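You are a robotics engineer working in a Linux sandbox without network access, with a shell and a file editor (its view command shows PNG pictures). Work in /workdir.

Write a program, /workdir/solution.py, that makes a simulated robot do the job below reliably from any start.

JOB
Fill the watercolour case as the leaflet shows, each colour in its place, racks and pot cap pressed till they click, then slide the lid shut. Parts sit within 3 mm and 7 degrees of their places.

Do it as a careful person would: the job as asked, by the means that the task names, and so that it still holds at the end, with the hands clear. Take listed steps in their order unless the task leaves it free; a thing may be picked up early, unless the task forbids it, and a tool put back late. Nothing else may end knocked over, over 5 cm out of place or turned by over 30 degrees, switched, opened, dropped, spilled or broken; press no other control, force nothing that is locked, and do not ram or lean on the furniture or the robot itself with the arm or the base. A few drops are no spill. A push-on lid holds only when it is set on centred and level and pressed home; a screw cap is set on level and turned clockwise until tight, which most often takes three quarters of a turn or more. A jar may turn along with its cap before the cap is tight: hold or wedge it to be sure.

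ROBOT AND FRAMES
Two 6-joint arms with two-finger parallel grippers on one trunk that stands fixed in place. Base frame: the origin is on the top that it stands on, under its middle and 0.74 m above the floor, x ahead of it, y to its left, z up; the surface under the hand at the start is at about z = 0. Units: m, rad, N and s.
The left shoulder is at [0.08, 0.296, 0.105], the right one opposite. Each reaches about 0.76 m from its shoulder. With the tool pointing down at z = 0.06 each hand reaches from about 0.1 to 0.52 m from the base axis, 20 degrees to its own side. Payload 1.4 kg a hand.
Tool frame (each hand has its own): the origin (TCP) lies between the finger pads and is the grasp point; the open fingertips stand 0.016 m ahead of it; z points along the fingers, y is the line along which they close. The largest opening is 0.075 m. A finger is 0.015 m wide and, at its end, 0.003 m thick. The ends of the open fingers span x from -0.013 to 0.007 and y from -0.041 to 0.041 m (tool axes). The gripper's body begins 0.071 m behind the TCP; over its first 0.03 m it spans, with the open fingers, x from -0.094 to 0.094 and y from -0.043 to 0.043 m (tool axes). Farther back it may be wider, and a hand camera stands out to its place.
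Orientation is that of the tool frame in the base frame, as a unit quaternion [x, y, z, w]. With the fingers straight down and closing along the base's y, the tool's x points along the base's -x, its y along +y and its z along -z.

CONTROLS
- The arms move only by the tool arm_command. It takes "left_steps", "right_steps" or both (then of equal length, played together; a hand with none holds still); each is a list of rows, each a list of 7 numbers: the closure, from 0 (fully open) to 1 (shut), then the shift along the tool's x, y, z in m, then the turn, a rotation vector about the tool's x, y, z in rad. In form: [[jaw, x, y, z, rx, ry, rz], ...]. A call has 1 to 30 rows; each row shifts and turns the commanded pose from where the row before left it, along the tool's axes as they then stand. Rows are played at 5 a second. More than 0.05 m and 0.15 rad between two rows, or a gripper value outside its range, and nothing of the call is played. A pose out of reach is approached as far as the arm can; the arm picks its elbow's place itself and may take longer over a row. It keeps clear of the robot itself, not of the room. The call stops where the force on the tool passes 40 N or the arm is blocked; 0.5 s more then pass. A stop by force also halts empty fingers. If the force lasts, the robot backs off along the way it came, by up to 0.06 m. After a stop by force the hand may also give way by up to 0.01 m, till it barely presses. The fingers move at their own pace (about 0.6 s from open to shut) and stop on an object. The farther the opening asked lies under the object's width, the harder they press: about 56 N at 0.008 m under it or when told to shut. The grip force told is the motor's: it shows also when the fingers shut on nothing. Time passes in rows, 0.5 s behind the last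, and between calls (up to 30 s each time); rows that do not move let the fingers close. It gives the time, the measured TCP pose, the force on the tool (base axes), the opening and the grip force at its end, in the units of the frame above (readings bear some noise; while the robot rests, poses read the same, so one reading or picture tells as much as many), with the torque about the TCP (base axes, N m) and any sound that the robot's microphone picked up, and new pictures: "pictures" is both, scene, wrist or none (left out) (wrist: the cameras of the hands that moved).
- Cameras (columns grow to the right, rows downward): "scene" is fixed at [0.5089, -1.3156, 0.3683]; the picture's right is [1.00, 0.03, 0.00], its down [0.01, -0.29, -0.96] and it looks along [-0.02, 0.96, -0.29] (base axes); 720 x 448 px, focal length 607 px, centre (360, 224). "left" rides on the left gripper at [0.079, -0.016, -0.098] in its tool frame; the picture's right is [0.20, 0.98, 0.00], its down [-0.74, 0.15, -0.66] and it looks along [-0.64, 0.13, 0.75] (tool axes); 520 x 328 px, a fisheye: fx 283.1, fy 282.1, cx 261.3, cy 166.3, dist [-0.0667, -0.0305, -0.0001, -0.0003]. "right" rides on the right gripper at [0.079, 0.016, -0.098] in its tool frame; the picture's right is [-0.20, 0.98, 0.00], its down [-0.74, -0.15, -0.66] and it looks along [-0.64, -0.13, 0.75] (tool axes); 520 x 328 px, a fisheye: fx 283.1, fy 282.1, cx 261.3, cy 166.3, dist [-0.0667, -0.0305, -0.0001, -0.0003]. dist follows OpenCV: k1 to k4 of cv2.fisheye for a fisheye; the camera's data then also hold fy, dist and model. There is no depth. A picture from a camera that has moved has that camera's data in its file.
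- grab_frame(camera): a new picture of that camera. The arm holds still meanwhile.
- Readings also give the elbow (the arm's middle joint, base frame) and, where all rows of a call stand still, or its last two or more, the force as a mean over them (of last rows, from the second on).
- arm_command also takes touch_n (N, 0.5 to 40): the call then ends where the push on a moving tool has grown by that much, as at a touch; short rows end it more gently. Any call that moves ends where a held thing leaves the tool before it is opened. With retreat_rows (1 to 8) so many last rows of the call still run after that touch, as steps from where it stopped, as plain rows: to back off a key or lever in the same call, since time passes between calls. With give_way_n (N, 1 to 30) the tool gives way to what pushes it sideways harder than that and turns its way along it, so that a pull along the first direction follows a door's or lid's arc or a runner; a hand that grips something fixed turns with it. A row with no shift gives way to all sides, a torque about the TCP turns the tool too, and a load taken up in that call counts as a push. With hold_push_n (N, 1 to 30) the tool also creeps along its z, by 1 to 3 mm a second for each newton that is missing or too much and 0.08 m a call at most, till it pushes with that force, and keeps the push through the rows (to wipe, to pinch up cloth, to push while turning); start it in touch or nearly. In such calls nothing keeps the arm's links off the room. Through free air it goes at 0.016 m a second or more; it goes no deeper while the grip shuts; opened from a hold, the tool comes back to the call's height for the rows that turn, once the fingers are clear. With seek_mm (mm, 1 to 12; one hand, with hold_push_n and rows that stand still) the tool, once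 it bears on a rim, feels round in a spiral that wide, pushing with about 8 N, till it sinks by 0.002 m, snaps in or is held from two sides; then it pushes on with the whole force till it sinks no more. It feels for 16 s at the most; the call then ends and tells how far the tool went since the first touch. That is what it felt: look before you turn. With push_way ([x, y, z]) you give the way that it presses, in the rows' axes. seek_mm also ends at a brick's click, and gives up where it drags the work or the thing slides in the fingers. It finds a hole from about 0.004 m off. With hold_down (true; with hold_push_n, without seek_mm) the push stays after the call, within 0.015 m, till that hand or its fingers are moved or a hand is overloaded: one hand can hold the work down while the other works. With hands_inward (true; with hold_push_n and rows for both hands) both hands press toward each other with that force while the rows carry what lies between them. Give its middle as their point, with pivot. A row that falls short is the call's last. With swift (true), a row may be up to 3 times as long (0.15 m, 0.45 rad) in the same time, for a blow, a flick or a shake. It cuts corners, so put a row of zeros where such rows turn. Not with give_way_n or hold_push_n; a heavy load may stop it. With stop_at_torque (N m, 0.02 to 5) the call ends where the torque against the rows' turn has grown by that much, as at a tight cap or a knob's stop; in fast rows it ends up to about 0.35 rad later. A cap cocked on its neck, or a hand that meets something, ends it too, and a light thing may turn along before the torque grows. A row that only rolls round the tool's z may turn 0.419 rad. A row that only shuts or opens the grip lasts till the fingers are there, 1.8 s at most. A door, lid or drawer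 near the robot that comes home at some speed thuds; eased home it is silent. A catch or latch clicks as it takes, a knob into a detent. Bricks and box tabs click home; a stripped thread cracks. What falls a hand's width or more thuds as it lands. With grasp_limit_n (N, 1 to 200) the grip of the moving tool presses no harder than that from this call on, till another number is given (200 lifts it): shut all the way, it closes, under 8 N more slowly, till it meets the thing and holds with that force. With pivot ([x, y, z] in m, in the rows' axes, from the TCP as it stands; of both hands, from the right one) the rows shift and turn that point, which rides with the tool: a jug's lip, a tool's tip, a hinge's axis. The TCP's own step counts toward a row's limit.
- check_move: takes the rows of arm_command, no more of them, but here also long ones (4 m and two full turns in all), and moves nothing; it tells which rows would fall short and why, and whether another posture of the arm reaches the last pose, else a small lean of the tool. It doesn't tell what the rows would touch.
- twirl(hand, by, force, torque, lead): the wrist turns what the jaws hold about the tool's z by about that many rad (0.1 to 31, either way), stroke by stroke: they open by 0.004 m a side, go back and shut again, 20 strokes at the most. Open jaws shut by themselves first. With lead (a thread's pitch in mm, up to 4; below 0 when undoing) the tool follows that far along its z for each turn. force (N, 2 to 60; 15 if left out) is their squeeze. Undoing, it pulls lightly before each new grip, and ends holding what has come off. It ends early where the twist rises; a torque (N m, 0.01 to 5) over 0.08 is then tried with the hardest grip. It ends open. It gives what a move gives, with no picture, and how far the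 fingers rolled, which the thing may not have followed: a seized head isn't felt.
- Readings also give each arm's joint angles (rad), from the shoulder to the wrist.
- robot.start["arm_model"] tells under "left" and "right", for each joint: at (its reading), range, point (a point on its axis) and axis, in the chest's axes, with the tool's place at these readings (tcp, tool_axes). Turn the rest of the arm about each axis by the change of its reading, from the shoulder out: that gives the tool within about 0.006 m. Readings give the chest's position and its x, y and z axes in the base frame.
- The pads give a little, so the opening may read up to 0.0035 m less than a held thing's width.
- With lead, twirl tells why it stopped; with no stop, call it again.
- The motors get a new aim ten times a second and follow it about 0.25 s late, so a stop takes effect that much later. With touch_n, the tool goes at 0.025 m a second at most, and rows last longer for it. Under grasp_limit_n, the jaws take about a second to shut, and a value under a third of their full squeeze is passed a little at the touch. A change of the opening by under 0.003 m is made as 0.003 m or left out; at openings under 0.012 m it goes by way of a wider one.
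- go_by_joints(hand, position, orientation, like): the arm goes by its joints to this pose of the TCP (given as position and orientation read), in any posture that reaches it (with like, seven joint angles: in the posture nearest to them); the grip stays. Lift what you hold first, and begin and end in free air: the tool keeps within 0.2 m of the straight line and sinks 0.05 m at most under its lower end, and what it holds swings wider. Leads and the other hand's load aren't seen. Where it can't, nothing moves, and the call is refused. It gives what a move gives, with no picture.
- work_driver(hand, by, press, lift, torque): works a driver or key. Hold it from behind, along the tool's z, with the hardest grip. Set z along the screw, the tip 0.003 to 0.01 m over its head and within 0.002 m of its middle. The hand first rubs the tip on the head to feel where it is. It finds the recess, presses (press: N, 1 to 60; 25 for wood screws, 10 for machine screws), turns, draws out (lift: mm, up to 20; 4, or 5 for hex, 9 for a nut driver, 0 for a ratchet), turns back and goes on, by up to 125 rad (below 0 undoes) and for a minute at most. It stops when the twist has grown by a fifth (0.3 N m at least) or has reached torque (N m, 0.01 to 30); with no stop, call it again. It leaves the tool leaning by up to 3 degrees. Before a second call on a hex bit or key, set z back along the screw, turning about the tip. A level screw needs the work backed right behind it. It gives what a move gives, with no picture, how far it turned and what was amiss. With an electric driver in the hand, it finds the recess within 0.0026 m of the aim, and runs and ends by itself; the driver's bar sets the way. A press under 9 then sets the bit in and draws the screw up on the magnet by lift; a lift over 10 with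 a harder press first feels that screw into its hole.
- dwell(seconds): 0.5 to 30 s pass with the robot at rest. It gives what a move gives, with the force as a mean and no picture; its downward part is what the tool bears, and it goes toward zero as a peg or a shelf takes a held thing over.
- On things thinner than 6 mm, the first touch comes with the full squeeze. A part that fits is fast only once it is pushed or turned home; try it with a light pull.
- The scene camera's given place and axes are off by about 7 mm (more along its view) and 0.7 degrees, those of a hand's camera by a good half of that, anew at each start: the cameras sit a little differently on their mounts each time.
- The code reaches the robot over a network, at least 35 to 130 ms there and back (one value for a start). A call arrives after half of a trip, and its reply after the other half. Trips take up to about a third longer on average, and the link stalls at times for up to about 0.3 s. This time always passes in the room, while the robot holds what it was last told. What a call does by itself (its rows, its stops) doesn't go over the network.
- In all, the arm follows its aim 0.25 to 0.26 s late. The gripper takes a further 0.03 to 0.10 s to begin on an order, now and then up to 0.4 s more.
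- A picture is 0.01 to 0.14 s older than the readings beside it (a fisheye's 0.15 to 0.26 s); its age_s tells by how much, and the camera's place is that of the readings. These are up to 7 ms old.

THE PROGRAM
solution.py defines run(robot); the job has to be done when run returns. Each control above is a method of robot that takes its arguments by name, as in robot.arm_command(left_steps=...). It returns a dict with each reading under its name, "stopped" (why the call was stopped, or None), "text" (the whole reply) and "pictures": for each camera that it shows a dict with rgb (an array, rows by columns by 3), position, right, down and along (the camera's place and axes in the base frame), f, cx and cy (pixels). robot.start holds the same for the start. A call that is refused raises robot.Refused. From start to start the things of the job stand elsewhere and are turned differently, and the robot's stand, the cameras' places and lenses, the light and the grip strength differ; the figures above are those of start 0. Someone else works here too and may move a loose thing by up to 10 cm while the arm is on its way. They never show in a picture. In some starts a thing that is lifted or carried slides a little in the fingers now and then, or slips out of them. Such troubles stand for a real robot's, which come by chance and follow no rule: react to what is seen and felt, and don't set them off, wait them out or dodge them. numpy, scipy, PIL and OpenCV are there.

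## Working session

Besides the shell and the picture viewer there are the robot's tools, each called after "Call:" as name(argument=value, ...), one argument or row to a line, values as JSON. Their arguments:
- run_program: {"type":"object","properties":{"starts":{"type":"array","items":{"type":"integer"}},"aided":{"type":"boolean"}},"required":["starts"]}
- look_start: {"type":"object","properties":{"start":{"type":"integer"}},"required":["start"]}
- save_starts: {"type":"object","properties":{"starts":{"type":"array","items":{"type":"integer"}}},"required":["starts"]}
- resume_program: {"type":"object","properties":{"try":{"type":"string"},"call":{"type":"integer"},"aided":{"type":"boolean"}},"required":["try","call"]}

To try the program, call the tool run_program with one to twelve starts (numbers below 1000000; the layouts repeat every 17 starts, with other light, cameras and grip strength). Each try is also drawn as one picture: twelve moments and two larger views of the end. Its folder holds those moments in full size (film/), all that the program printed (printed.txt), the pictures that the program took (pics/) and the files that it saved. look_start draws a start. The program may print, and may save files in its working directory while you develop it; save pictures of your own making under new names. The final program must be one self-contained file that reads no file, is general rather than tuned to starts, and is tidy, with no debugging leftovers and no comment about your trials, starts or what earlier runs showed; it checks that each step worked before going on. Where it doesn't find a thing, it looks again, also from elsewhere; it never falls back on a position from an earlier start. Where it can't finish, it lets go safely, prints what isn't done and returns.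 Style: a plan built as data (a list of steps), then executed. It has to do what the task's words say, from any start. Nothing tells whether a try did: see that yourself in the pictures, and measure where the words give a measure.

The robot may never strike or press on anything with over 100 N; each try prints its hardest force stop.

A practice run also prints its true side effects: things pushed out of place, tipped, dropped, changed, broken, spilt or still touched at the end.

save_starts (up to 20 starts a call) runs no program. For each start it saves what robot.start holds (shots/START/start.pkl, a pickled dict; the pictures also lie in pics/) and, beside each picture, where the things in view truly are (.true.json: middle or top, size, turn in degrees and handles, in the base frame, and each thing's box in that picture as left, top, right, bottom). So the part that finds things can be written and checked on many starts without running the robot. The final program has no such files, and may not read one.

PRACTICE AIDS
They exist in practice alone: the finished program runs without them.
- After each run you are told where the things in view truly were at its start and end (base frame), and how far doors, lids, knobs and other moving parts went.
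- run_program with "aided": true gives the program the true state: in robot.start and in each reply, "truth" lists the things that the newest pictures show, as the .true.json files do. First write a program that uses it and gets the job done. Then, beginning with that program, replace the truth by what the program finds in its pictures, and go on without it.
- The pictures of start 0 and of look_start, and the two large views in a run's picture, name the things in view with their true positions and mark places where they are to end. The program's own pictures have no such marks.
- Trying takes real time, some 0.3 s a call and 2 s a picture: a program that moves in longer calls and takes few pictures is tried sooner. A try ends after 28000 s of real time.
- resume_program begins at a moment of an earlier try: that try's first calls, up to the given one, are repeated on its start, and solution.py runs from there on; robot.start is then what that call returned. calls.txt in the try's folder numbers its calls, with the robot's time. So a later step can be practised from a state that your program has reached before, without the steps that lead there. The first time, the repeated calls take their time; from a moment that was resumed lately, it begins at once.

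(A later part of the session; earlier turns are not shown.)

```bash
cd /workdir && cat > e4.py <<'EOF'
from ed import *
sub('l_worker', '''AWKWARD = 2.5       # a part that costs more to take is dragged nearer first
''', '''AWKWARD = 3.0       # a part that costs more to take is dragged nearer first
# For a part in its seat: the least share of its edges that show, and how far beside and over the seat it may seem, in mm.
SEATED = {"pan": (0.4, 2, 3.2), "rack": (0.65, 1.5, 2.5), "well": (0.75, 1.6, 2.5), "pot": (0.6, 1.6, 2.5),
          "cap": (0.4, 2.2, 4), "brush": (0.3, 5, 8)}
''')
sub('l_worker', 'ALIGNED_NOISE = np.diag([0.0003] * 3 + [0.03, 0.03, 0.01]) ** 2\n', '')
cut('l_worker', '    click: tuple', '\n    @property', '')
cut('l_worker', '        self.done = {}', '    def corner_in', '''        self.done = {}      # by the name of each step that is done, the part that it seated
        self.due = 0        # how many clicks should have been heard

    @property
    def clicks(self):
        return sum(arm.clicks for arm in self.arms)

    def look_over(self, step):
        self.survey()

    def part_for(self, step):
        """The loose part that a step needs; a pan whose paint doesn't show will do till that is seen."""
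        for last_look in (False, True):
            parts = [part for part in self.room.parts if part.kind is step.kind and part.seat is None and part.colour in (step.colour, None)]
            if parts:
                return min(parts, key=lambda part: (part.colour != step.colour, norm(part.middle - (self.room.case.T @ step.T)[:3, 3])))
            if last_look:
                raise Trouble(f"the {step.name} was not found")
            self.search()

    def install(self, step):
        """Bring a part to its seat, by way of drags and regrasps where needed."""
        room = self.room
        self.press_home()
        for _ in range(12):
            part, seat, fitters = self.part_for(step), None, self.hands
            if part.colour == step.colour:
                if part.kind is LID_KIND:
                    fitters = [self.make_room(part)]
                elif (seat := self.seat_under(part, step)) is not None:
                    return self.fix(part, seat)
                seat = room.case.T @ step.T
            move = first_move(room, self.hands, part, seat, fitters)
            if (move is None or move.cost > AWKWARD) and self.bring_nearer(part):
                continue
            if move is None:
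                raise Trouble(f"the {step.name} is out of reach")
            note("==", step.name, move.arm.name, move.last, "cost %.1f r %.2f" % (move.cost, norm(part.middle - move.arm.root * (1, 1, 0))),
                 "tilt %.0f>%.0f" % (tilt_of(move.start @ move.grasp.T @ DOWN) / DEG, tilt_of(move.end @ move.grasp.shut @ DOWN) / DEG),
                 "w %.0f c %.1f" % (move.grasp.width / MM, move.grasp.cost))
            if not self.approach(part, move):
                continue
            self.take(part, move)
            if move.last:
                return self.insert(part, move, step)
            if move.grasp.by_rim:
                self.put_away(move.arm)
            else:
                self.put(part, move)
        raise Trouble(f"the {step.name} could not be brought home")

    def seat_under(self, part, step):
        """Of a step's equal seats, the one that a part was found in; None if it lies elsewhere."""
        kind, found = part.kind, inv(self.room.case.T) @ part.T
        seat = min(step.T @ kind.symmetry, key=lambda seat: norm(between(seat, found)[3:]))
        outside = box_distance(apply(inv(seat) @ found, kind.rim) - kind.middle, -kind.half, kind.half).max()
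        return seat if norm(between(seat, found)[3:]) < 0.3 and outside < MM * SEATED[kind.name][2] else None

    def fix(self, part, seat):
        part.seat = seat
        self.room.put_case(self.room.case.T)
        self.due += part.kind in CLICKING_KINDS
        return part

    def insert(self, part, move, step):
        """Lead a held part into its seat, and look at it from more sides till it is seen to sit there."""
        arm, room = move.arm, self.room
        equal = inv(room.case.T @ step.T) @ move.end
        step.way(self, arm, step, equal, self.go(arm, hover(move.end @ inv(arm.hold))))
        views = [self.draw_back(arm)]
        if part.kind is LID_KIND:
            return part
        for _ in range(3):
            views += filter(None, [self.look_round(arm, part.middle, views)])
            if self.sits(part.kind, step.T @ equal, self.aligned(views)):
                return self.fix(part, step.T @ equal)
        room.parts.remove(part)
        raise Trouble(f"the {step.name} is not to be seen in its seat")

    def sits(self, kind, seat, views):
        """Whether aligned views show a part in a seat: from each side its top must seem to lie where it should."""
        wanted, (least, beside, over) = self.room.case.T @ seat, SEATED[kind.name]
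        rows, shifts, scores = [np.diag([0.3, 0.3, 0.1])], [np.zeros(3)], []
        for view in views:
            found = fit(view, kind.upper_wire, wanted, (0.003, 0.003, 0.0002, 0.005, 0.005, 0.03), (10, 7, 4, 3, 2),
                        paint_at(view, kind, wanted), hidden=self.room.behind_walls)
            if found.count >= 12:
                ray = apply(wanted, kind.middle + kind.half * UP) - view.eye
                rows.append(found.score * np.c_[np.eye(2), -ray[:2] / ray[2]])
                shifts.append(found.score * (found.T - wanted)[:2, 3])
                scores.append(found.score)
        off = np.linalg.lstsq(np.vstack(rows), np.concatenate(shifts), rcond=None)[0] / MM
        note("SITS", kind.name, np.round(scores, 2).tolist(), off, truth(kind.name, apply(seat, kind.middle) / MM))
        return len(scores) > 0 and np.mean(scores) > least and norm(off[:2]) < beside and off[2] < over

    def seated_off(self, arm, step, equal, case):
        """By a picture, the nudge from a seat to the held part."""
        view = self.room.look(arm)
        self.spot_held(arm, view)
        with suppress(Trouble):
            case = self.spot_case(view, 0.003)
        off = between(np.eye(4), inv(case @ step.T) @ view.tool @ arm.hold @ inv(equal))
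        note("OFF", off, arm.force, truth(step.kind.name, np.array(step.seat) + step.kind.middle / MM))
        return off

''')
sub('l_worker', '''            seat, corner = self.spot_case(view) @ step.T, step.kind.half * (x, y, 0)
''', '''            case = self.spot_case(view)
            seat, corner = case @ step.T, step.kind.half * (x, y, 0)
''')
sub('l_worker', 'self.seated_off(arm, step, equal)[:2]', 'self.seated_off(arm, step, equal, case)[:2]')
sub('l_worker', 'off = self.seated_off(arm, step, equal)', 'off = self.seated_off(arm, step, equal, case)')
sub('l_worker', 'Lower the brush past the end wall, line it up over its forks and let it drop in.', 'Lower the brush past the end wall, line it up in its forks, push it up to that wall and lay it down.')
sub('l_worker', 'tools((6, 33), (6, 15))', 'tools((10, 33), (10, 15))')
sub('l_worker', 'tools((3, 12), (0, 6), (-2, 1))', 'tools((6, 12), (3, 7), (0, 3))')
sub('l_worker', 'arm.glide(*tools((-9, 1)), pace=0.006)', 'arm.glide(*tools((-12, 3), (-11, 0)), pace=0.006)')
cut('l_worker', '    def press(', '    def thread_in', '''    def press(self, part):
        """Press on a seated part with the shut fingers, harder and harder, till it clicks."""
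        room, options, clicks = self.room, [], self.clicks
        point = apply(part.T, MM * np.array([CELL_PITCH / 2 * (part.kind is RACK_KIND), 0, 0]))
        point[2] = room.support(point[None], 0.004)[0]
        for arm in self.hands:
            tools = pose(point) @ rot_z(heading(point - arm.root)) @ SLANTS
            tools = tools @ pose(-fingertip(tools))
            costs = tool_costs(room, arm, shift(z=0.003) @ tools, 0, room.furniture())
            options.append((costs.min() + 0.5 * (arm is not self.busy), arm, inv(room.case.T) @ tools[costs.argmin()]))
        _, arm, touch = min(options, key=lambda option: option[0])
        arm.opening = 0
        touch = self.spot_case(self.go(arm, hover(room.case.T @ touch))) @ touch
        arm.glide(hover(touch, 0.012), shift(z=-0.001) @ touch)
        for force in (6, 12, 17, 22, 28):
            if self.clicks <= clicks:
                arm.push(-force * UP, pace=0.01, still=2)
                note("press", force, between(touch, arm.tool), arm.force, arm.reply.get("heard"))
        arm.push(NO_FORCE, pace=0.01)
        arm.glide(hover(touch), still=2)
        note("PRESSED", truth(part.kind.name, apply(part.seat, part.kind.middle) / MM))

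    def press_home(self):
        """Press the racks and the cap, the nearest first, while a click is due; False if it doesn't come."""
        parts = [part for part in self.room.parts if part.kind in CLICKING_KINDS and part.seat is not None]
        for part in sorted(parts, key=lambda part: norm(part.middle - self.busy.tool[:3, 3])):
            if self.clicks < self.due:
                self.press(part)
        heard, self.due = self.clicks >= self.due, min(self.clicks, self.due)
        return heard

    def click(self, step):
        """Press the part that was put in last; without a click it has to be put in anew."""
        if not self.press_home():
            self.done.popitem()[1].seat = None
            raise Trouble("there was no click")

    def make_room(self, lid):
        """Drag the case to where the lid can be slid in, out of the way of the board if that has to be drawn up; gives the arm for the lid."""
        room = self.room
        toward = unit(min(((arm.root - self.home[:3, 3]) * (1, 1, 0) for arm in self.hands), key=norm))
        far = room.boards[1].drags or remoteness(room, self.hands, LID_KIND, lid.T) > AWKWARD
        swept = [(pose(way * toward) @ self.home, *BOARD_KIND.boxes[0]) for way in (0, 0.1) if far]

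        def cost_of(places):
            in_the_way = ramp(room.plan_gap(places, CASE_RIM, swept), 0.01, -0.03)
            return np.min([entry_costs(arm, places) for arm in self.hands], 0) + 8 * in_the_way * bool(far)

        def best_arm(place):
            return min(self.hands, key=lambda arm: entry_costs(arm, place))

        self.move_case(cost_of, lambda place, spare: lid_fits(room, best_arm(place), place, spare))
        return best_arm(room.case.T)

''')
cut('l_worker', '    def tidy', '    def rest', '''    def tidy(self, step):
        """Slide the lid's board back to where it stood, if it was drawn up."""
        board = self.room.boards[1]
        while board.drags and np.abs(between(board.T, self.home) / (0.022, 0.022, 1, 1, 1, 0.25)).max() > 1:
            if board.drags > 9:
                raise Trouble("the board could not be put back")
            self.move_board(board, slide(board.T, self.home))

''')
sub('f_parts', 'LARGE_KINDS = (LID_KIND, CASE_KIND, BOARD_KIND)\n', 'LARGE_KINDS, CLICKING_KINDS = (LID_KIND, CASE_KIND, BOARD_KIND), (RACK_KIND, CAP_KIND)\n')

# ---- handler: aligned views, search in the case
sub('k_handler', '''    def survey(self):''', '''    def aligned(self, views):
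        """Views of the case, shifted so that they agree on its place."""
        views = [copy(view) for view in views]
        for view, case in zip(views, [self.spot_case(view, 0.014) for view in views]):
            view.T = self.room.case.T @ inv(case) @ view.T
        return views

    def look_into_case(self):
        """Aligned views of both halves of the case, each from two sides."""
        views = []
        for point in apply(self.room.case.T, MM * np.array([[-60, 0, 25], [55, 0, 25]])):
            arm, own = min(self.hands, key=lambda arm: abs(norm(point - arm.root) - 0.3) - 0.15 * (arm is self.busy)), []
            for _ in range(2):
                own += filter(None, [self.look_round(arm, point, own)])
            views += own
        return self.aligned(views)

    def survey(self):''')
sub('k_handler', '''        known = len(room.parts)
        find_parts(room, views, points)
''', '''        known = len(room.parts)
        find_parts(room, views, points, self.look_into_case() if within(room.case.middle, 0.3) and room.lacks() else ())
''')
sub('k_handler', '''part in held or room.case.covers(part) or not within(part.middle, 0.17)]''', '''part in held or not within(part.middle, 0.17)]''')
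EOF
python3 e4.py && cat > src/m_plan.py <<'EOF'


# ---------------------------------------------------------------- the job, in the leaflet's order

PLAN = [
    Step("look over the bench", Worker.look_over),
    Step("warm rack", Worker.install, RACK_KIND, Worker.corner_in, (*RACK_SEATS[0], 11), 2),
    Step("click the warm rack", Worker.click),
    Step("cool rack", Worker.install, RACK_KIND, Worker.corner_in, (*RACK_SEATS[1], 11), 2),
    Step("click the cool rack", Worker.click),
    *(Step(f"{colour} pan", Worker.install, PAN_KIND, Worker.tilt_in,
           (RACK_SEATS[k // 5][0] + CELL_PITCH * (k % 5 - 2), RACK_SEATS[k // 5][1], 14), 7, colour)
      for k, colour in enumerate(PAINTS)),
    Step("inner well", Worker.install, WELL_KIND, Worker.nudge_in, (*WELL_SEATS[0], 12.4), 6),
    Step("outer well", Worker.install, WELL_KIND, Worker.nudge_in, (*WELL_SEATS[1], 12.4), 6),
    Step("pot", Worker.install, POT_KIND, Worker.nudge_in, (*POT_SEAT, 12.4), 6),
    Step("pot cap", Worker.install, CAP_KIND, Worker.nudge_in, (*POT_SEAT, 29.4), 7),
    Step("click the pot cap", Worker.click),
    Step("brush", Worker.install, BRUSH_KIND, Worker.lay_in, (-41.3, 0, 31), 4),
    Step("lid", Worker.install, LID_KIND, Worker.thread_in, (CASE_LENGTH + LID[0], 0, CASE_HEIGHT)),
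    Step("shut the lid", Worker.shut),
    Step("put the board back", Worker.tidy),
    Step("take the hands away", Worker.rest),
]
TRIES = 8


def work(worker):
    """Do the first step that isn't done, over and over, till none is left or one has failed too often."""
    failures, troubled = Counter(), False
    while (steps := [step for step in PLAN if step.name not in worker.done]) and failures[steps[0].name] < TRIES:
        step = steps[0]
        try:
            if troubled:
                worker.recover(everywhere=failures[step.name] % 3 == 2)
            note("STEP", step.name, None if troubled else checkpoint(worker, "s%d" % PLAN.index(step)))
            worker.done[step.name], troubled = step.action(worker, step), False
        except Exception as trouble:
            note("EXC", "" if isinstance(trouble, Trouble) else traceback.format_exc(limit=-3))
            print(f"{step.name}: {trouble}")
            note("TROUBLE", step.name, trouble, checkpoint(worker, "t%d" % sum(failures.values())))
            failures[step.name] += 1
            troubled = True
    return steps


def run(robot):
    worker = Worker(robot)
    left = work(worker)
    if left:
        worker.give_up()
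    print("Not done: " + ", ".join(step.name for step in left) if left else "The case is filled and shut.")
EOF
cat >> src/l_worker.py <<'EOF'

    def give_up(self):
        """Put down what is held, if need be on what lies under it, and take the hands away."""
        with suppress(Exception):
            self.recover(everywhere=False)
        for arm in self.hands:
            if arm.held is not None:
                points = apply(arm.tool @ arm.hold, arm.held.kind.rim)
                with suppress(Exception):
                    arm.glide(shift(z=(self.room.support(points, 0) - points[:, 2]).max()) @ arm.tool, still=2)
                with suppress(Exception):
                    self.let_go(arm, arm.grasp.opening)
                    self.draw_back(arm)
        with suppress(Exception):
            self.rest(None)
EOF
sed -n 159,164p src/b_vision.py; sed -n 220,248p src/b_vision.py; sed -n 133,144p src/c_scene.py
```

```text
CASE_WALLS = [((-CASE_LENGTH, INNER_WIDTH, 0), (CASE_LENGTH, CASE_WIDTH, CASE_HEIGHT)),
              ((-CASE_LENGTH, -CASE_WIDTH, 0), (CASE_LENGTH, -INNER_WIDTH, CASE_HEIGHT)),
              ((-CASE_LENGTH, -CASE_WIDTH, 0), (-INNER_LENGTH, CASE_WIDTH, CASE_HEIGHT)),
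              ((INNER_LENGTH, -CASE_WIDTH, 0), (CASE_LENGTH, CASE_WIDTH, SILL)),
              ((-CASE_LENGTH, -CASE_WIDTH, 0), (CASE_LENGTH, CASE_WIDTH, FLOOR)),
              ((DECK_EDGE, -CASE_WIDTH, 0), (CASE_LENGTH, CASE_WIDTH, DECK))]
PAN_BODY, PAINT = (10, 15, 10.7), (9.5, 14.5, 13.3)


def pan_wire(eye, up=UP):
    """The paint's outline and the edges of the white body, whichever way up the pan lies."""
    wires, paint_shown = [], eye[2] > MM * PAINT[2] + 0.15 * norm(eye)
    if paint_shown:
        wires.append(silhouette(*PAINT[:2], PAN_BODY[2], PAINT[2], eye, PAINTED, 2.2))
        wires[0][facing(wires[0], eye, 0.25), 6] = ON_WHITE
    half = np.array(PAN_BODY) / (1, 1, 2)
    middle = half * UP
    shown = {(axis, sign): sign * (eye[axis] / MM - middle[axis]) > half[axis] + 0.06 * norm(eye) / MM
             for axis in range(3) for sign in (1, -1)}
    for (axis, sign), visible in shown.items():
        if not visible or (axis, sign) == (2, 1):
            continue
        normal, u = sign * np.eye(3)[axis], np.eye(3)[(axis + 1) % 3]
        for out in (u, np.cross(normal, u), -u, -np.cross(normal, u)):
            other = (int(np.argmax(np.abs(out))), int(round(out.sum())))
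            along, spot = np.cross(normal, out) * half, middle + (normal + out) * half
            if normal @ up > 0.7:
                wires.append(edge(spot - along, spot + along, BRIGHT, 2.2))
                if other == (2, 1) and not paint_shown:
                    spot = (normal + UP) * PAINT
                    wires.append(edge(spot - 0.9 * along, spot + 0.9 * along, ANY, 2.2))
            elif not shown[other] and other != (2, 1):
                wires.append(edge(spot - along, spot + along, ANY, 3))
    return np.vstack(wires)


def red_streaks(views, bench):
    """The level poses of long, thin, red patches."""
    def red(tone):
        return ramp(np.log(tone[..., 0] / tone[..., 1:].max(-1)), 0.12, 0.25) * ramp(tone[..., 1] / tone[..., 2], 1.12, 1.06)

    step = 0.002
    marked = cv2.morphologyEx(np.uint8(colour_map(views, red, bench, 0.016, step) > 0.4), cv2.MORPH_CLOSE, np.ones((3, 3)))
    for patch in cv2.findContours(marked, cv2.RETR_EXTERNAL, cv2.CHAIN_APPROX_SIMPLE)[0]:
        middle, sides, degrees = cv2.minAreaRect(patch)
        if step * max(sides) > 0.08 > 2 * step * min(sides):
            yield bench @ flat(*MAP_CORNER + step * np.array(middle), (degrees + 90 * (sides[0] < sides[1])) * DEG)
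```

```bash
cd /workdir && cat > e5.py <<'EOF'
from ed import *
sub('l_worker', '''        self.due = 0        # how many clicks should have been heard
''', '''        self.due = 0        # how many clicks should have been heard
        self.misfits = []   # the steps whose part seemed to sit well and yet didn't click
''')
sub('l_worker', "elif (seat := self.seat_under(part, step)) is not None:", "elif step.name not in self.misfits and (seat := self.seat_under(part, step)) is not None:")
sub('l_worker', '''            self.done.popitem()[1].seat = None
''', '''            name, part = self.done.popitem()
            part.seat = None
            self.misfits.append(name)
''')
sub('g_room', '''    def name_paints(self):''', '''    def missing(self, kind):
        return kind.count - sum(part.kind is kind for part in self.parts)

    def name_paints(self):''')
sub('k_handler', '''self.look_into_case() if within(room.case.middle, 0.3) and room.lacks() else ())
''', '''self.look_into_case() if within(room.case.middle, 0.22) else [])
''')
cut('i_find', 'def find_parts', None, '''def parts_in_case(room, kind, rest, views, plans):
    """The parts that may have fallen into the case and lie there about one way up."""
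    parts = []
    for floor, plan_at in plans.items() if views else ():
        places = [T for T in candidates(room, views, kind, rest, plan_at) if room.case.covers(Part(kind, T)) and room.vacant(Part(kind, T))]
        for T in places[:5]:
            parts.append(examine(kind, shift(z=floor) @ T, views, (0.003, 0.003, 0.004, 0.25, 0.25, 0.15), hidden=room.behind_walls))
    return parts


def find_parts(room, views, points, case_views=()):
    """Add to the room's parts those missing ones that the views show among the points, or in the case."""
    hulls = [apply(room.case.T, CASE_KIND.corners), apply(room.leaflet, MM * leaflet_corners())]
    views = [view.without(hulls) for view in views]

    def plans(views, ground, points):
        return cache(lambda height: Mosaic(views, ground, points[:, :2].min(0), points[:, :2].max(0), height))

    def belief(part):
        """A part's merit, less if it lies in an unlikely way or where a close look has found none."""
        ups = np.abs(part.T[2, :3]) > 0.7
        unlikely = 0 if part.T[2, 2] > 0.7 or part.kind is BRUSH_KIND else 0.08 if ups[0] or part.kind.round else 0.15
        misses = sum(kind is part.kind and norm(place - part.middle) < 0.012 for kind, place in room.phantoms)
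        return merit(room, part) - unlikely - 0.07 * min(misses, 2)

    plan_at = plans(views, room.ground, points)
    floors = {z: plans(case_views, lambda points, soft, z=z: z + 0 * points[..., 0], hulls[0]) for z in MM * np.array([FLOOR + 1, 21, 28])}
    for kind in KINDS:
        found = []
        for rest in kind.rests if room.missing(kind) else ():
            places = [T for T in candidates(room, views, kind, rest, plan_at) if room.vacant(Part(kind, T))]
            found += [resting_part(room, kind, T, views) for T in places[:2 * room.missing(kind) + 8]]
            found += parts_in_case(room, kind, rest, case_views, floors)
            for part in sorted(found, key=belief, reverse=True):
                if room.missing(kind) and belief(part) > (0.45 if rest is kind.rests[-1] else 0.56) and room.vacant(part):
                    room.parts.append(part)
            if not room.missing(kind):
                break
    room.name_paints()
''')
sub('g_room', '''    def name_paints(self):''', '''    def vacant(self, part):
        return not any(part.overlaps(other) for other in self.parts if other.kind is not LID_KIND)

    def name_paints(self):''')
EOF
python3 e5.py && ./build.sh dev.py x20.py && python3 -m pyflakes solution.py 2>/dev/null | head; cat t19.py | head -30
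```

```text
from dbg2 import *
KN={k.name:k for k in KINDS}
def getroom(s):
    bench,leaf,boards,case,parts,errs=pickle.load(open(f'room{s}.pkl','rb'));st=pickle.load(open(f'shots/{s}/start.pkl','rb'))
    arms=[Arm(Stub(st),n) for n in('left','right')];room=Room(arms,bench);room.leaflet,room.leaflet_doubt=leaf,(.005,.005)
    room.boards=[Part(BOARD_KIND,b) for b in boards];room.case=Part(CASE_KIND,case);room.parts=[Part(KN[k],T,colour=c) for k,T,c in parts]
    for a,e in zip(arms,errs): a.errors=e;a.motor=FOLDED+(a.motor[0],0,0,0,0,0)
    return room,[a for a in arms if a.errors.any()]
ROW=list(PAINTS)
def seats(room):
    out=[];ps=lambda n:[p for p in room.parts if p.kind.name==n]
    out+=[(p,shift(*(MM*np.array((*r,11))))) for p,r in zip(ps('rack'),RACK_SEATS)]
    un=[c for c in ROW if not any(p.colour==c for p in room.parts)]
    for p in ps('pan'): p.colour=p.colour or un.pop()
    out+=[([p for p in ps('pan') if p.colour==c][0],shift(*(MM*np.array((-41.7+24*(i%5-2),26 if i<5 else -26,13))))) for i,c in enumerate(ROW)]
    out+=[(p,shift(*(MM*np.array((*r,12.4))))) for p,r in zip(ps('well'),WELL_SEATS)]
    out+=[(ps('pot')[0],shift(.083,.0278,.0124)),(ps('cap')[0],shift(.083,.0278,.0294)),(ps('brush')[0],shift(-.0413,0,.033)),(ps('lid')[0],shift(.004,0,.042))]
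    return out
if __name__=='__main__':
  for s in map(int,sys.argv[1:]):
    room,arms=getroom(s);txt='';t0=time.time()
    for p,seat in seats(room):
        T=room.case.T@seat;chain='';r=min(norm(p.middle[:2]-a.root[:2]) for a in arms)
        for k in range(4):
            m=first_move(room,arms,p,T,[q for q in room.parts if q.seat is not None and q.kind.name in('rack','pot')])
            if m is None: chain+='X';break
            tl=[np.arccos(-(P@m.grasp.T)[2,2])/DEG for P in(m.start,m.end)]
            chain+=m.arm.name[0]+'%d>%d'%tuple(np.round(tl))+('' if m.last else '(%.1f)'%m.cost);p.T=m.end
            if m.last: break
        p.T,p.seat=T,seat
```

```bash
cd /workdir && cat > t52.py <<'EOF'
from t19 import *
import lib
class Sim(Worker):
    def __init__(s,room,arms): s.room,s.hands,s.arms,s.done,s.busy,s.txt=room,arms,room.arms,{},arms[0],''; s.home=room.boards[1].T; s.due=-99; s.misfits=[]
    def take(s,part,m):
        s.txt+=" %s%s%d>%d(%.1f)"%("PINCH "*m.grasp.by_rim,m.arm.name[0],tilt_of(m.start@m.grasp.T@DOWN)/DEG,tilt_of(m.end@m.grasp.shut@DOWN)/DEG,m.cost)
        m.arm.held,m.arm.hold,m.arm.grasp=part,inv(m.grasp.shut),m.grasp
    def put(s,part,m): part.T=s.room.settled(part.kind,levelled(m.end)); m.arm.held=None; s.txt+='/l%d'%(norm(between(m.end,levelled(m.end))[3:])/DEG)
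    def insert(s,part,m,step): part.T=m.end; part.seat=inv(s.room.case.T)@m.end; m.arm.held=None; return part
    def search(s,*a): pass
    def approach(s,*a): return True
    def drag(s,d):
        p=d.part;p.drags+=1;T=dragged(p,apply(d.tool,fingertip(d.tool)),d.way)
        s.txt+=' D%s(%d,t%d,g%.1f)'%(p.kind.name[0],norm(d.way)/MM,tilt_of(d.tool@DOWN)/DEG,d.gain)
        p.T=s.room.settled(p.kind,levelled(T))
    def slide(s,part,path,force=0):
        m,done=farthest_move(s.room,s.hands,part,path);s.txt+=' S%s(%d/%d t%d r%.2f)'%(part.kind.name[0],len(done),len(path),tilt_of(m.start@m.grasp.T@DOWN)/DEG,norm(((m.start@m.grasp.T)[:3,3]-m.arm.root)[:2]));return done[-1]
    def spot_case(s,v): pass
    def draw_back(s,a): pass
for s in map(int,sys.argv[1:]):
    room,arms=getroom(s);w=Sim(room,arms);out='';t0=time.time();room.wall=WALL
    un=[c for c in ROW if not any(p.colour==c for p in room.parts)]
    for p in room.parts:
        if p.kind is PAN_KIND: p.colour=p.colour or un.pop()
    for step in PLAN[1:-1]:
        if step.action in (Worker.click,Worker.shut): continue
        if os.environ.get('LID') and step.kind not in (None,LID_KIND): p=w.part_for(step);p.seat=step.T;p.T=room.case.T@p.seat;continue
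        w.txt='';t=time.time()
        if step.kind is LID_KIND:
            l=w.part_for(step);w.txt+=' r%.2f rem%.1f'%(min(norm((l.middle-a.root)[:2]) for a in arms),remoteness(room,arms,LID_KIND,l.T))
        try: step.action(w,step)
        except Trouble as e:
            w.txt+=' X '+str(e)
            for a in arms: a.held=None
            if step.kind is not None and step.kind is not LID_KIND: p=w.part_for(step);p.seat=step.T;p.T=room.case.T@p.seat
        if len(w.txt)>34 or 'S' in w.txt or 'D' in w.txt or 'X' in w.txt or 'P' in w.txt: out+='\n   %s %.0fs:%s'%(step.name,time.time()-t,w.txt)
        if step.name=='lid': out+=' e%.1f'%min(entry_costs(a,room.case.T) for a in arms)
    print(s,'%.0fs'%(time.time()-t0),out,flush=True)
EOF
(LID=1 python3 t52.py 0 1 2 3 4 5 6 7 8 > o1.txt 2>&1 &  LID=1 python3 t52.py 9 10 11 12 13 14 15 16 > o2.txt 2>&1; wait); cat o1.txt o2.txt | cut -c1-220
```

```text
0 14s 
   lid 14s: r0.65 rem3.5 Sc(51/51 t14 r0.41) r44>45(3.0)/l0 r0>0(0.0) e0.0
1 18s 
   lid 18s: r0.71 rem4.7 Sc(38/56 t0 r0.32) Sc(19/19 t14 r0.27) Sb(14/14 t22 r0.54) r29>30(0.5)/l0 r0>0(0.0) e0.0
   put the board back 0s: Sb(15/15 t22 r0.39)
2 16s 
   lid 16s: r0.36 rem0.0 Sc(23/23 t0 r0.25) r29>30(0.5)/l0 l0>0(0.0) e1.4
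3 15s 
   lid 15s: r0.75 rem6.4 Sc(43/43 t30 r0.26) Sb(13/13 t30 r0.56) r39>45(1.8)/l0 r7>7(0.0) e0.0
   put the board back 0s: Sb(13/13 t30 r0.43)
4 21s 
   lid 21s: r0.68 rem4.2 Sc(55/65 t14 r0.33) Sc(10/10 t14 r0.37) Sb(13/13 t30 r0.57) r29>30(0.5)/l0 r0>0(0.0) e0.0
   put the board back 0s: Sb(13/13 t30 r0.44)
5 21s 
   lid 21s: r0.66 rem3.7 Sc(37/56 t0 r0.30) Sc(20/20 t14 r0.26) Sb(15/15 t30 r0.55) r21>22(0.3)/l0 r7>7(0.0) e0.0
   put the board back 0s: Sb(15/15 t30 r0.40)
6 13s 
   lid 13s: r0.68 rem4.2 Sc(54/54 t14 r0.37) Sb(14/14 t30 r0.57) r29>30(0.5)/l0 r7>7(0.0) e0.0
   put the board back 0s: Sb(14/14 t30 r0.42)
7 12s 
   lid 12s: r0.46 rem0.2 Sc(29/29 t0 r0.22) r14>14(0.1)/l0 l7>7(0.1) e0.2
8 6s 
   lid 6s: r0.41 rem0.0 Sc(22/22 t0 r0.30) r7>7(0.1) e0.8
9 9s 
   lid 9s: r0.47 rem0.2 Sc(36/36 t0 r0.24) r14>14(0.3) e0.2
10 15s 
   lid 15s: r0.74 rem7.7 Sc(47/47 t14 r0.40) Sb(15/15 t22 r0.53) r40>42(2.0)/l2 r2>0(0.0) e0.0
   put the board back 0s: Sb(15/15 t22 r0.38)
11 8s 
   lid 8s: r0.40 rem0.0 Sc(13/13 t0 r0.19) r0>0(0.1) e0.2
12 18s 
   lid 18s: r0.68 rem3.8 Sc(29/29 t14 r0.22) Sb(13/13 t30 r0.55) r29>30(0.5)/l0 r0>0(0.0) e0.0
   put the board back 0s: Sb(13/13 t30 r0.42)
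13 8s 
   lid 8s: r0.41 rem0.0 Sc(21/21 t0 r0.18) r6>7(0.2) e0.0
14 13s 
   lid 13s: r0.55 rem1.4 Sc(19/19 t0 r0.19) r31>37(0.5)/l0 r0>0(0.0) e6.5
15 18s 
   lid 18s: r0.76 rem6.4 Sc(50/53 t30 r0.27) Sc(5/5 t14 r0.44) Sb(14/14 t30 r0.55) r40>45(0.8)/l0 r0>0(0.0) e0.0
   put the board back 0s: Sb(15/15 t30 r0.40)
16 20s 
   lid 19s: r0.67 rem4.0 Sc(41/44 t14 r0.35) Sc(5/5 t14 r0.44) Sb(14/14 t30 r0.56) r22>22(0.4)/l0 r7>7(0.0) e0.0
   put the board back 0s: Sb(14/14 t30 r0.41)
```

```bash
cd /workdir && (python3 t52.py 0 13 10 > o1.txt 2>&1 &  python3 t52.py 2 14 16 > o2.txt 2>&1; wait); cat o1.txt o2.txt | cut -c1-200
```

```text
Traceback (most recent call last):
  File "/workdir/t52.py", line 31, in <module>
    try: step.action(w,step)
         ~~~~~~~~~~~^^^^^^^^
  File "/workdir/lib.py", line 2622, in install
    self.put_away(move.arm)
    ~~~~~~~~~~~~~^^^^^^^^^^
  File "/workdir/lib.py", line 2446, in put_away
    move = first_move(self.room, [arm], arm.held, None)
  File "/workdir/lib.py", line 1923, in first_move
    stops = [stop(place, kind.rests[0], 28) for place in places]
             ~~~~^^^^^^^^^^^^^^^^^^^^^^^^^^
  File "/workdir/lib.py", line 1907, in stop
    return options(leaning(kind, T, place, lean) if toppled else T, False), options(T, True)
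                   ~~~~~~~^^^^^^^^^^^^^^^^^^^^^^
  File "/workdir/lib.py", line 1879, in leaning
    poses = pose(middle) @ rot(degrees * DEG * np.vstack([0 * UP, place[:3, :2].T, -place[:3, :2].T])) @ pose(-middle) @ T
                           ~~~^^^^^^^^^^^^^^^^^^^^^^^^^^^^^^^^^^^^^^^^^^^^^^^^^^^^^^^^^^^^^^^^^^^^^^^^
  File "/workdir/lib.py", line 67, in rot
    return pose(turn=cv2.Rodrigues(np.array(vector, float))[0])
                     ~~~~~~~~~~~~~^^^^^^^^^^^^^^^^^^^^^^^^^
cv2.error: OpenCV(4.12.0) /io/opencv/modules/calib3d/src/calibration_base.cpp:131: error: (-2:Unspecified error) in function 'void cv::Rodrigues(cv::InputArray, cv::OutputArray, cv::OutputArray)'
> Input matrix must be 1x3 or 3x1 for a rotation vector, or 3x3 for a rotation matrix:
>     '((srcSz == Size(3, 1) || srcSz == Size(1, 3)) && srccn == 1) || (srcSz == Size(1, 1) && srccn == 3) || (srcSz == Size(3, 3) && srccn == 1)'
> where
>     'srcSz' is [3 x 5]

Traceback (most recent call last):
  File "/workdir/t52.py", line 31, in <module>
    try: step.action(w,step)
         ~~~~~~~~~~~^^^^^^^^
  File "/workdir/lib.py", line 2608, in install
    move = first_move(room, self.hands, part, seat, fitters)
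  File "/workdir/lib.py", line 1923, in first_move
    stops = [stop(place, kind.rests[0], 28) for place in places]
             ~~~~^^^^^^^^^^^^^^^^^^^^^^^^^^
  File "/workdir/lib.py", line 1907, in stop
    return options(leaning(kind, T, place, lean) if toppled else T, False), options(T, True)
                   ~~~~~~~^^^^^^^^^^^^^^^^^^^^^^
  File "/workdir/lib.py", line 1879, in leaning
    poses = pose(middle) @ rot(degrees * DEG * np.vstack([0 * UP, place[:3, :2].T, -place[:3, :2].T])) @ pose(-middle) @ T
                           ~~~^^^^^^^^^^^^^^^^^^^^^^^^^^^^^^^^^^^^^^^^^^^^^^^^^^^^^^^^^^^^^^^^^^^^^^^^
  File "/workdir/lib.py", line 67, in rot
    return pose(turn=cv2.Rodrigues(np.array(vector, float))[0])
                     ~~~~~~~~~~~~~^^^^^^^^^^^^^^^^^^^^^^^^^
cv2.error: OpenCV(4.12.0) /io/opencv/modules/calib3d/src/calibration_base.cpp:131: error: (-2:Unspecified error) in function 'void cv::Rodrigues(cv::InputArray, cv::OutputArray, cv::OutputArray)'
> Input matrix must be 1x3 or 3x1 for a rotation vector, or 3x3 for a rotation matrix:
>     '((srcSz == Size(3, 1) || srcSz == Size(1, 3)) && srccn == 1) || (srcSz == Size(1, 1) && srccn == 3) || (srcSz == Size(3, 3) && srccn == 1)'
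> where
>     'srcSz' is [3 x 5]
```

```bash
cd /workdir && sed -n 32,40p src/a_geometry.py && python3 - <<'EOF'
from ed import *
sub('a_geometry','''    return pose(turn=cv2.Rodrigues(np.array(vector, float))[0])''','''    shape = np.shape(vector)
    return pose(np.zeros(shape), Rotation.from_rotvec(np.reshape(vector, (-1, 3))).as_matrix().reshape(*shape, 3))''')
EOF
./build.sh dev.py x20.py; (python3 t52.py 0 13 10 > o1.txt 2>&1 &  python3 t52.py 2 14 16 > o2.txt 2>&1; wait); cat o1.txt o2.txt | cut -c1-200 | tail -60
```

```text
def pose(at=(0, 0, 0), turn=None):
    at = np.asarray(at, float)
    T = np.tile(np.eye(4), at.shape[:-1] + (1, 1))
    T[..., :3, 3] = at
    if turn is not None:
        T[..., :3, :3] = turn
    return T


0 39s 
   outer well 6s: PINCH r52>0(3.8)/l0 r0>0(0.0)
   lid 12s: r0.65 rem3.5 Sc(51/51 t14 r0.41) r44>45(3.0)/l0 r0>0(0.0) e0.0
Traceback (most recent call last):
  File "/workdir/t52.py", line 31, in <module>
    try: step.action(w,step)
         ~~~~~~~~~~~^^^^^^^^
  File "/workdir/lib.py", line 2609, in install
    move = first_move(room, self.hands, part, seat, fitters)
  File "/workdir/lib.py", line 1928, in first_move
    stops += [stop(place @ rot_z(end), rest, 20) for place in places for end in HALF_TURN for rest in kind.rests[1:3] * toppled]
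                                                                                                      ~~~~~~~~~~~~~~~~^~~~~~~~~
TypeError: can't multiply sequence by non-int of type 'numpy.bool'
2 71s 
   lid 12s: r0.36 rem0.0 Sc(23/23 t0 r0.25) r29>30(0.5)/l0 l0>0(0.0) e1.4
14 32s 
   lid 10s: r0.55 rem1.4 Sc(19/19 t0 r0.19) r31>37(0.5)/l0 r0>0(0.0) e6.5
16 50s 
   outer well 0s: X the outer well is out of reach
   lid 15s: r0.67 rem4.0 Sc(41/44 t14 r0.35) Sc(5/5 t14 r0.44) Sb(14/14 t30 r0.56) r22>22(0.4)/l0 r7>7(0.0) e0.0
   put the board back 0s: Sb(14/14 t30 r0.41)
```

```bash
cd /workdir && python3 - <<'EOF'
from ed import *
sub('j_grasps','toppled = len(kind.rests) > 1 and (holder is not None or part.T[2, 2] < 0.7)','toppled = len(kind.rests) > 1 and bool(holder or part.T[2, 2] < 0.7)')
EOF
./build.sh dev.py x20.py; cat > t100.py <<'EOF'
from t19 import *
for s in map(int,sys.argv[1:]):
    room,arms=getroom(s);arm=arms[0];room.wall=WALL
    for p in room.parts:
        r=norm((p.middle-arm.root)[:2])
        if p.kind in (WELL_KIND,POT_KIND) and r>0.64:
            G=GRASPS[p.kind.name];poses=p.T@p.kind.symmetry
            boxes=room.boxes([q for q in room.parts if q.kind in (PAN_KIND,RACK_KIND) or q is p])
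            c=grasp_costs(room,arm,G,poses,boxes,True,False).min(1)
            txt=''
            for g in G[-10::2]:
                t=poses@g.T;q=inverse(arm.root,np.array([t,hover(t,.012),hover(t)]));sl=arm.slack(q).min(0);k=sl.argmax()
                txt+=' [%d sl%.2f g%s]'%(round(tilt_of(g.T@DOWN)/DEG),sl[k],np.round(room.clearance(arm,q[:,k],g.opening,None,boxes,planning=True)/MM,0) if sl[k]>0 else '')
            print(s,p.kind.name,'r%.3f z%.0f'%(r,p.T[2,3]/MM),'across %.1f'%c[:-10].min(),'rim',np.round(c[-10:].reshape(5,2).min(1),1),txt if not np.isfinite(c.min()) else '')
EOF
python3 t100.py 0 1 3 4 5 6 10 12 15 16
```

```text
0 well r0.717 z6 across inf rim [inf 4.2 3.8 4.1 4.6] 
0 pot r0.645 z-0 across 1.1 rim [2.9 3.4 3.8 4.2 4.6] 
1 well r0.734 z-1 across inf rim [inf inf 5.2 4.3 4.8] 
4 pot r0.647 z-1 across 1.0 rim [2.9 3.4 3.8 4.2 4.7] 
5 well r0.691 z6 across inf rim [inf 3.3 3.7 4.1 4.9] 
10 pot r0.707 z-0 across inf rim [inf 3.2 3.6 4.  4.4] 
12 pot r0.705 z1 across inf rim [inf 3.1 3.3 3.6 4. ] 
15 well r0.671 z0 across 2.1 rim [3.1 3.6 4.  4.4 inf] 
16 well r0.746 z-1 across inf rim [inf inf inf inf inf]  [35 sl-1.00 g] [45 sl-1.00 g] [52 sl-1.00 g] [58 sl-1.00 g] [64 sl-1.00 g]
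```

```bash
cd /workdir && cat > t101.py <<'EOF'
from t19 import *
for s in (1,16):
    room,arms=getroom(s);arm=arms[0]
    for p in room.parts:
        if p.kind in (WELL_KIND,POT_KIND): print(s,p.kind.name,p.middle/MM,[round(norm((p.middle-a.root)[:2]),3) for a in room.arms])
    print(arm.errors[:9]/DEG)
    # farthest fingertip by tilt, closing axis vertical plane / horizontal
    for name,roll in (('rim',np.pi/2),('rim-',-np.pi/2),('flat',0),('flat+45',np.pi/4)):
        out=[]
        for tilt in (45,52,58,64,70,76):
            rs=np.arange(0.6,0.8,0.002)
            T=pose(arm.root*(1,1,0))@flat(rs,0*rs,0*rs,0.014)@rot_y(-tilt*DEG)@DOWN@rot_z(roll)@shift(z=-0.016)
            ok=arm.slack(inverse(arm.root,T))>0.02
            out.append('%d:%.3f'%(tilt,rs[ok].max() if ok.any() else 0))
        print(name,out)
EOF
python3 t101.py; python3 - <<'EOF'
import json,glob
import numpy as np
for s in (1,16,18,33,35,50):
    for f in glob.glob(f'/workdir/shots/{s}/pics/*scene*.true.json'):
        d=json.load(open(f)); d=d if isinstance(d,list) else d.get('things',d)
        print(s,[(t['name'][-8:],round(float(np.hypot(t['centre'][0]-.06,t['centre'][1]+.3)),3)) for t in d if 'well' in t['name']])
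EOF
```

```text
1 well [ 422.1899 -603.8998    8.4159] [np.float64(0.974), np.float64(0.473)]
1 well [ 688.6419 -678.8789    7.8406] [np.float64(1.163), np.float64(0.734)]
1 pot [ 433.7003 -718.5993   11.3887] [np.float64(1.085), np.float64(0.561)]
[-0.3102  0.1393 -0.3138  3.3143 -1.6218  2.1868 -0.1429  1.9783  2.7892]
rim ['45:0.706', '52:0.732', '58:0.748', '64:0.764', '70:0.774', '76:0.782']
rim- ['45:0.706', '52:0.732', '58:0.748', '64:0.764', '70:0.774', '76:0.782']
flat ['45:0.670', '52:0.700', '58:0.722', '64:0.742', '70:0.760', '76:0.772']
flat+45 ['45:0.682', '52:0.708', '58:0.730', '64:0.748', '70:0.764', '76:0.776']
16 well [ 592.2371 -551.1564   13.8391] [np.float64(1.004), np.float64(0.589)]
16 well [ 719.2591 -648.3       6.9228] [np.float64(1.155), np.float64(0.746)]
16 pot [ 514.0778 -585.8555   11.2517] [np.float64(0.995), np.float64(0.537)]
[ 0.0136 -0.3396 -0.4518 -1.5042  1.1737  6.1054  0.3046  0.6661  0.146 ]
rim ['45:0.706', '52:0.732', '58:0.748', '64:0.764', '70:0.774', '76:0.782']
rim- ['45:0.706', '52:0.732', '58:0.748', '64:0.764', '70:0.774', '76:0.782']
flat ['45:0.670', '52:0.700', '58:0.722', '64:0.742', '70:0.760', '76:0.772']
flat+45 ['45:0.682', '52:0.708', '58:0.730', '64:0.748', '70:0.764', '76:0.776']
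1 [('ing well', 0.48), ('ing well', 0.736)]
16 [('ing well', 0.731), ('ing well', 0.58)]
```

```bash
cd /workdir && cat > t102.py <<'EOF'
from t19 import *
room,arms=getroom(16);arm=arms[0]
p=max([p for p in room.parts if p.kind is WELL_KIND],key=lambda p:p.middle[0]);print(p.T,arm.root)
for g in GRASPS['well'][-10:]:
    t=p.T@p.kind.symmetry@g.T
    print(round(tilt_of(g.T@DOWN)/DEG),[np.round(arm.slack(inverse(arm.root,hover(t,h))).max(),2) for h in (0,.012,.055)],np.round(norm((apply(t,np.array([0,0,.016]))-arm.root)[:,:2]).min(),3))
EOF
python3 t102.py; sed -n 188,203p src/a_geometry.py
```

```text
[[ 0.9833  0.0129  0.1815  0.7177]
 [ 0.02    0.9837 -0.1786 -0.6468]
 [-0.1808  0.1792  0.967  -0.0013]
 [ 0.      0.      0.      1.    ]] [ 0.06  -0.3    0.105]
35 [np.float64(-1.0), np.float64(-1.0), np.float64(-1.0)] 0.738
35 [np.float64(-1.0), np.float64(-1.0), np.float64(-1.0)] 0.738
45 [np.float64(-1.0), np.float64(-1.0), np.float64(-1.0)] 0.738
45 [np.float64(-1.0), np.float64(-1.0), np.float64(-1.0)] 0.738
52 [np.float64(-1.0), np.float64(-1.0), np.float64(-1.0)] 0.738
52 [np.float64(-1.0), np.float64(-1.0), np.float64(-1.0)] 0.738
58 [np.float64(-1.0), np.float64(-1.0), np.float64(-1.0)] 0.737
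58 [np.float64(-1.0), np.float64(-1.0), np.float64(-1.0)] 0.737
64 [np.float64(-1.0), np.float64(-1.0), np.float64(0.21)] 0.737
64 [np.float64(-1.0), np.float64(-1.0), np.float64(0.33)] 0.737

def inverse(root, T):
    """Joint angles for a tool pose; not a number where it is too far away."""
    centre = apply(T, -TOOL) - root
    yaw = heading(centre)
    M = rot_z(-yaw) @ T @ DOWN
    pitch = np.arctan2(M[..., 0, 2], M[..., 2, 2])
    r = norm(centre[..., :2]) - SHOULDER + WRIST * np.sin(pitch)
    z = centre[..., 2] + WRIST * np.cos(pitch)
    fore = np.hypot(*FOREARM)
    cosine = (r * r + z * z - UPPER_ARM ** 2 - fore ** 2) / (2 * UPPER_ARM * fore)
    bend = np.where(np.abs(cosine) <= 1, np.arccos(np.clip(cosine, -1, 1)), np.nan)
    shoulder = np.arctan2(r, z) - np.arctan2(fore * np.sin(bend), UPPER_ARM + fore * cosine)
    elbow = bend + np.arctan2(FOREARM[1], FOREARM[0])
    return np.stack([yaw, shoulder, elbow, pitch - shoulder - elbow + np.pi,
                     -np.arcsin(np.clip(M[..., 1, 2], -1, 1)), np.arctan2(M[..., 1, 0], M[..., 1, 1])], -1)
```

```bash
cd /workdir && python3 - <<'EOF'
from ed import *
sub('j_grasps','np.array([35, 45, 52, 58, 64]) * DEG','np.arange(36, 80, 6) * DEG')
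EOF
./build.sh dev.py x20.py; (python3 t52.py 13 10 > o1.txt 2>&1 &  python3 t52.py 16 1 > o2.txt 2>&1; wait); cat o1.txt o2.txt | cut -c1-200 | tail -60
```

```text
13 100s 
   blue pan 29s: l22>22(0.3)/l0 l29>32(0.5)/l27 l0>0(0.0)
   lid 8s: r0.41 rem0.0 Sc(21/21 t0 r0.18) r6>7(0.2) e0.0
10 40s 
   teal pan 2s: Dp(72,t14,g2.6) r0>0(0.0)
   brown pan 0s: Dp(84,t14,g2.1) r0>0(0.0)
   pot 8s: PINCH r47>0(3.4)/l0 r0>0(0.0)
   pot cap 1s: Dc(96,t50,g2.5) r37>37(1.1)/l0 r0>0(0.5)
   lid 11s: r0.74 rem7.7 Sc(47/47 t14 r0.40) Sb(15/15 t22 r0.53) r40>42(2.0)/l2 r2>0(0.0) e0.0
   put the board back 0s: Sb(15/15 t22 r0.38)
16 56s 
   outer well 0s: X the outer well is out of reach
   lid 18s: r0.67 rem4.0 Sc(41/44 t14 r0.35) Sc(5/5 t14 r0.44) Sb(14/14 t30 r0.56) r22>22(0.4)/l0 r7>7(0.0) e0.0
   put the board back 0s: Sb(14/14 t30 r0.41)
1 57s 
   brown pan 11s: r46>0(1.1)/l0 r29>32(0.5)/l27 r0>0(0.0)
   outer well 8s: PINCH r50>0(4.1)/l0 r7>7(0.0)
   lid 18s: r0.71 rem4.7 Sc(38/56 t0 r0.32) Sc(19/19 t14 r0.27) Sb(14/14 t22 r0.54) r29>30(0.5)/l0 r0>0(0.0) e0.0
   put the board back 0s: Sb(15/15 t22 r0.39)
```

```bash
cd /workdir && sed -i 's/GRASPS\[.well.\]\[-10:\]/GRASPS["well"][-8:]/' t102.py && cat >> t102.py <<'EOF'
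boxes=room.boxes([q for q in room.parts if q.kind in (PAN_KIND,RACK_KIND) or q is p])
for g in GRASPS['well'][-8:]:
    t=p.T@p.kind.symmetry@g.T;q=inverse(arm.root,np.array([t,hover(t,.012),hover(t)]));sl=arm.slack(q).min(0)
    for k in np.flatnonzero(sl>0): print(round(tilt_of(g.T@DOWN)/DEG),k,'sl %.2f'%sl[k],'tilt %.0f'%(tilt_of(t[k]@DOWN)/DEG),room.clearance(arm,q[:,k],g.opening,None,boxes,planning=True)/MM)
EOF
python3 t102.py | tail -22 | cut -c1-150
```

```text
60 [np.float64(-1.0), np.float64(-1.0), np.float64(-1.0)] 0.737
66 [np.float64(-1.0), np.float64(0.19), np.float64(0.35)] 0.737
66 [np.float64(0.16), np.float64(0.28), np.float64(0.48)] 0.737
72 [np.float64(0.34), np.float64(0.34), np.float64(0.44)] 0.736
72 [np.float64(0.56), np.float64(0.58), np.float64(0.68)] 0.736
78 [np.float64(0.39), np.float64(0.43), np.float64(0.44)] 0.735
78 [np.float64(0.64), np.float64(0.7), np.float64(0.7)] 0.735
66 17 sl 0.16 tilt 53 [-0.3873  9.3824 47.7858]
72 14 sl 0.03 tilt 58 [-1.8113  6.9463 17.5765]
72 15 sl 0.20 tilt 57 [-0.4047 10.1286 38.2087]
72 16 sl 0.34 tilt 58 [-1.7819  9.6946 43.129 ]
72 16 sl 0.41 tilt 58 [-0.845  9.661 42.424]
72 17 sl 0.56 tilt 59 [-0.6349  8.8411 46.1925]
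72 18 sl 0.40 tilt 62 [-1.1964  6.729  39.8148]
78 14 sl 0.09 tilt 64 [-7.8873  1.8927 34.1444]
78 15 sl 0.23 tilt 63 [-0.654   9.564  35.2601]
78 16 sl 0.33 tilt 64 [-7.0326  3.9145 41.0717]
78 17 sl 0.39 tilt 65 [-12.8439  -3.5513  34.5824]
78 15 sl 0.04 tilt 63 [-6.7986  2.5027 34.5147]
78 16 sl 0.64 tilt 64 [-2.6516  7.3924 39.9292]
78 17 sl 0.60 tilt 65 [-0.8816  8.2725 41.6334]
78 18 sl 0.49 tilt 68 [-7.1483  0.5428 33.6954]
```

```bash
cd /workdir && python3 - <<'EOF'
from ed import *
sub('j_grasps','''def astride(kind, tilt, gap, end):
    """The tool in a cup's frame, tilted from straight down, with one fingertip low on its wall and the other a gap away."""
    return shift(0, -kind.half[0], 0.005)''','''def astride(kind, height, tilt, gap, end):
    """The tool in a cup's frame, tilted from straight down, with one fingertip on its wall and the other a gap away."""
    return shift(0, -kind.half[0], height)''')
sub('j_grasps','astride(kind, tilt, opening, end), astride(kind, 0, CUP_WALL, end)','astride(kind, 0.009, tilt, opening, end), astride(kind, 0.003, 0, CUP_WALL, end)')
sub('k_handler','astride(kind, tilt, arm.gap,','astride(kind, 0.003, tilt, arm.gap,')
sub('k_handler','((-0.005, 0), (-0.005, -0.01), (0.004, -0.01))','((-0.005, 0), (-0.005, -0.013), (0.004, -0.013))')
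sub('k_handler','hover(part.T @ grasp.T, 0.018)','hover(part.T @ grasp.T, 0.015)')
EOF
./build.sh dev.py x20.py; python3 t52.py 16 | cut -c1-200; cp -r src bak/8_src 2>/dev/null; ls bak; cat x20.py; cat nn.sh
```

```text
16 60s 
   outer well 7s: PINCH r57>0(4.0)/l0 r0>0(0.0)
   lid 16s: r0.67 rem4.0 Sc(41/44 t14 r0.35) Sc(5/5 t14 r0.44) Sb(14/14 t30 r0.56) r22>22(0.4)/l0 r7>7(0.0) e0.0
   put the board back 0s: Sb(14/14 t30 r0.41)
1
2
3
4
5
6
7
8_src
RESUME = None
def experiment(w):
    global QUIET
    QUIET = True
    left = work(w)
    print("LEFT", [s.name for s in left][:3], "calls", SPY.count, "clock", w.busy.reply.get("clock"), "real %.0f" % (_time.time() - T0))
#!/bin/bash
# nn.sh RUN from to : notes without the chatter
./nt.sh $1 $2 $3 | grep -v "relocate\|find_box\|EXC\|stops so far: [0-9]*\(, the hardest at 40 N\)\?$" | sed 's/stops so far: [0-9]*\(, the hardest at 40 N\)\? | //; s/; the commanded pose is now the measured one//; s/approached as far as the arm can: //' | cut -c1-${W:-150}
```

```bash
cd /workdir && cat > x21.py <<'EOF'
RESUME = None
def experiment(w):
    global QUIET
    QUIET = True
    for s in PLAN[1:15]: w.done[s.name] = None
    left = work(w)
    print("LEFT", [s.name for s in left][:2], "real %.0f" % (_time.time() - T0))
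EOF
./build.sh dev.py x21.py
```

```text
(no output)
```

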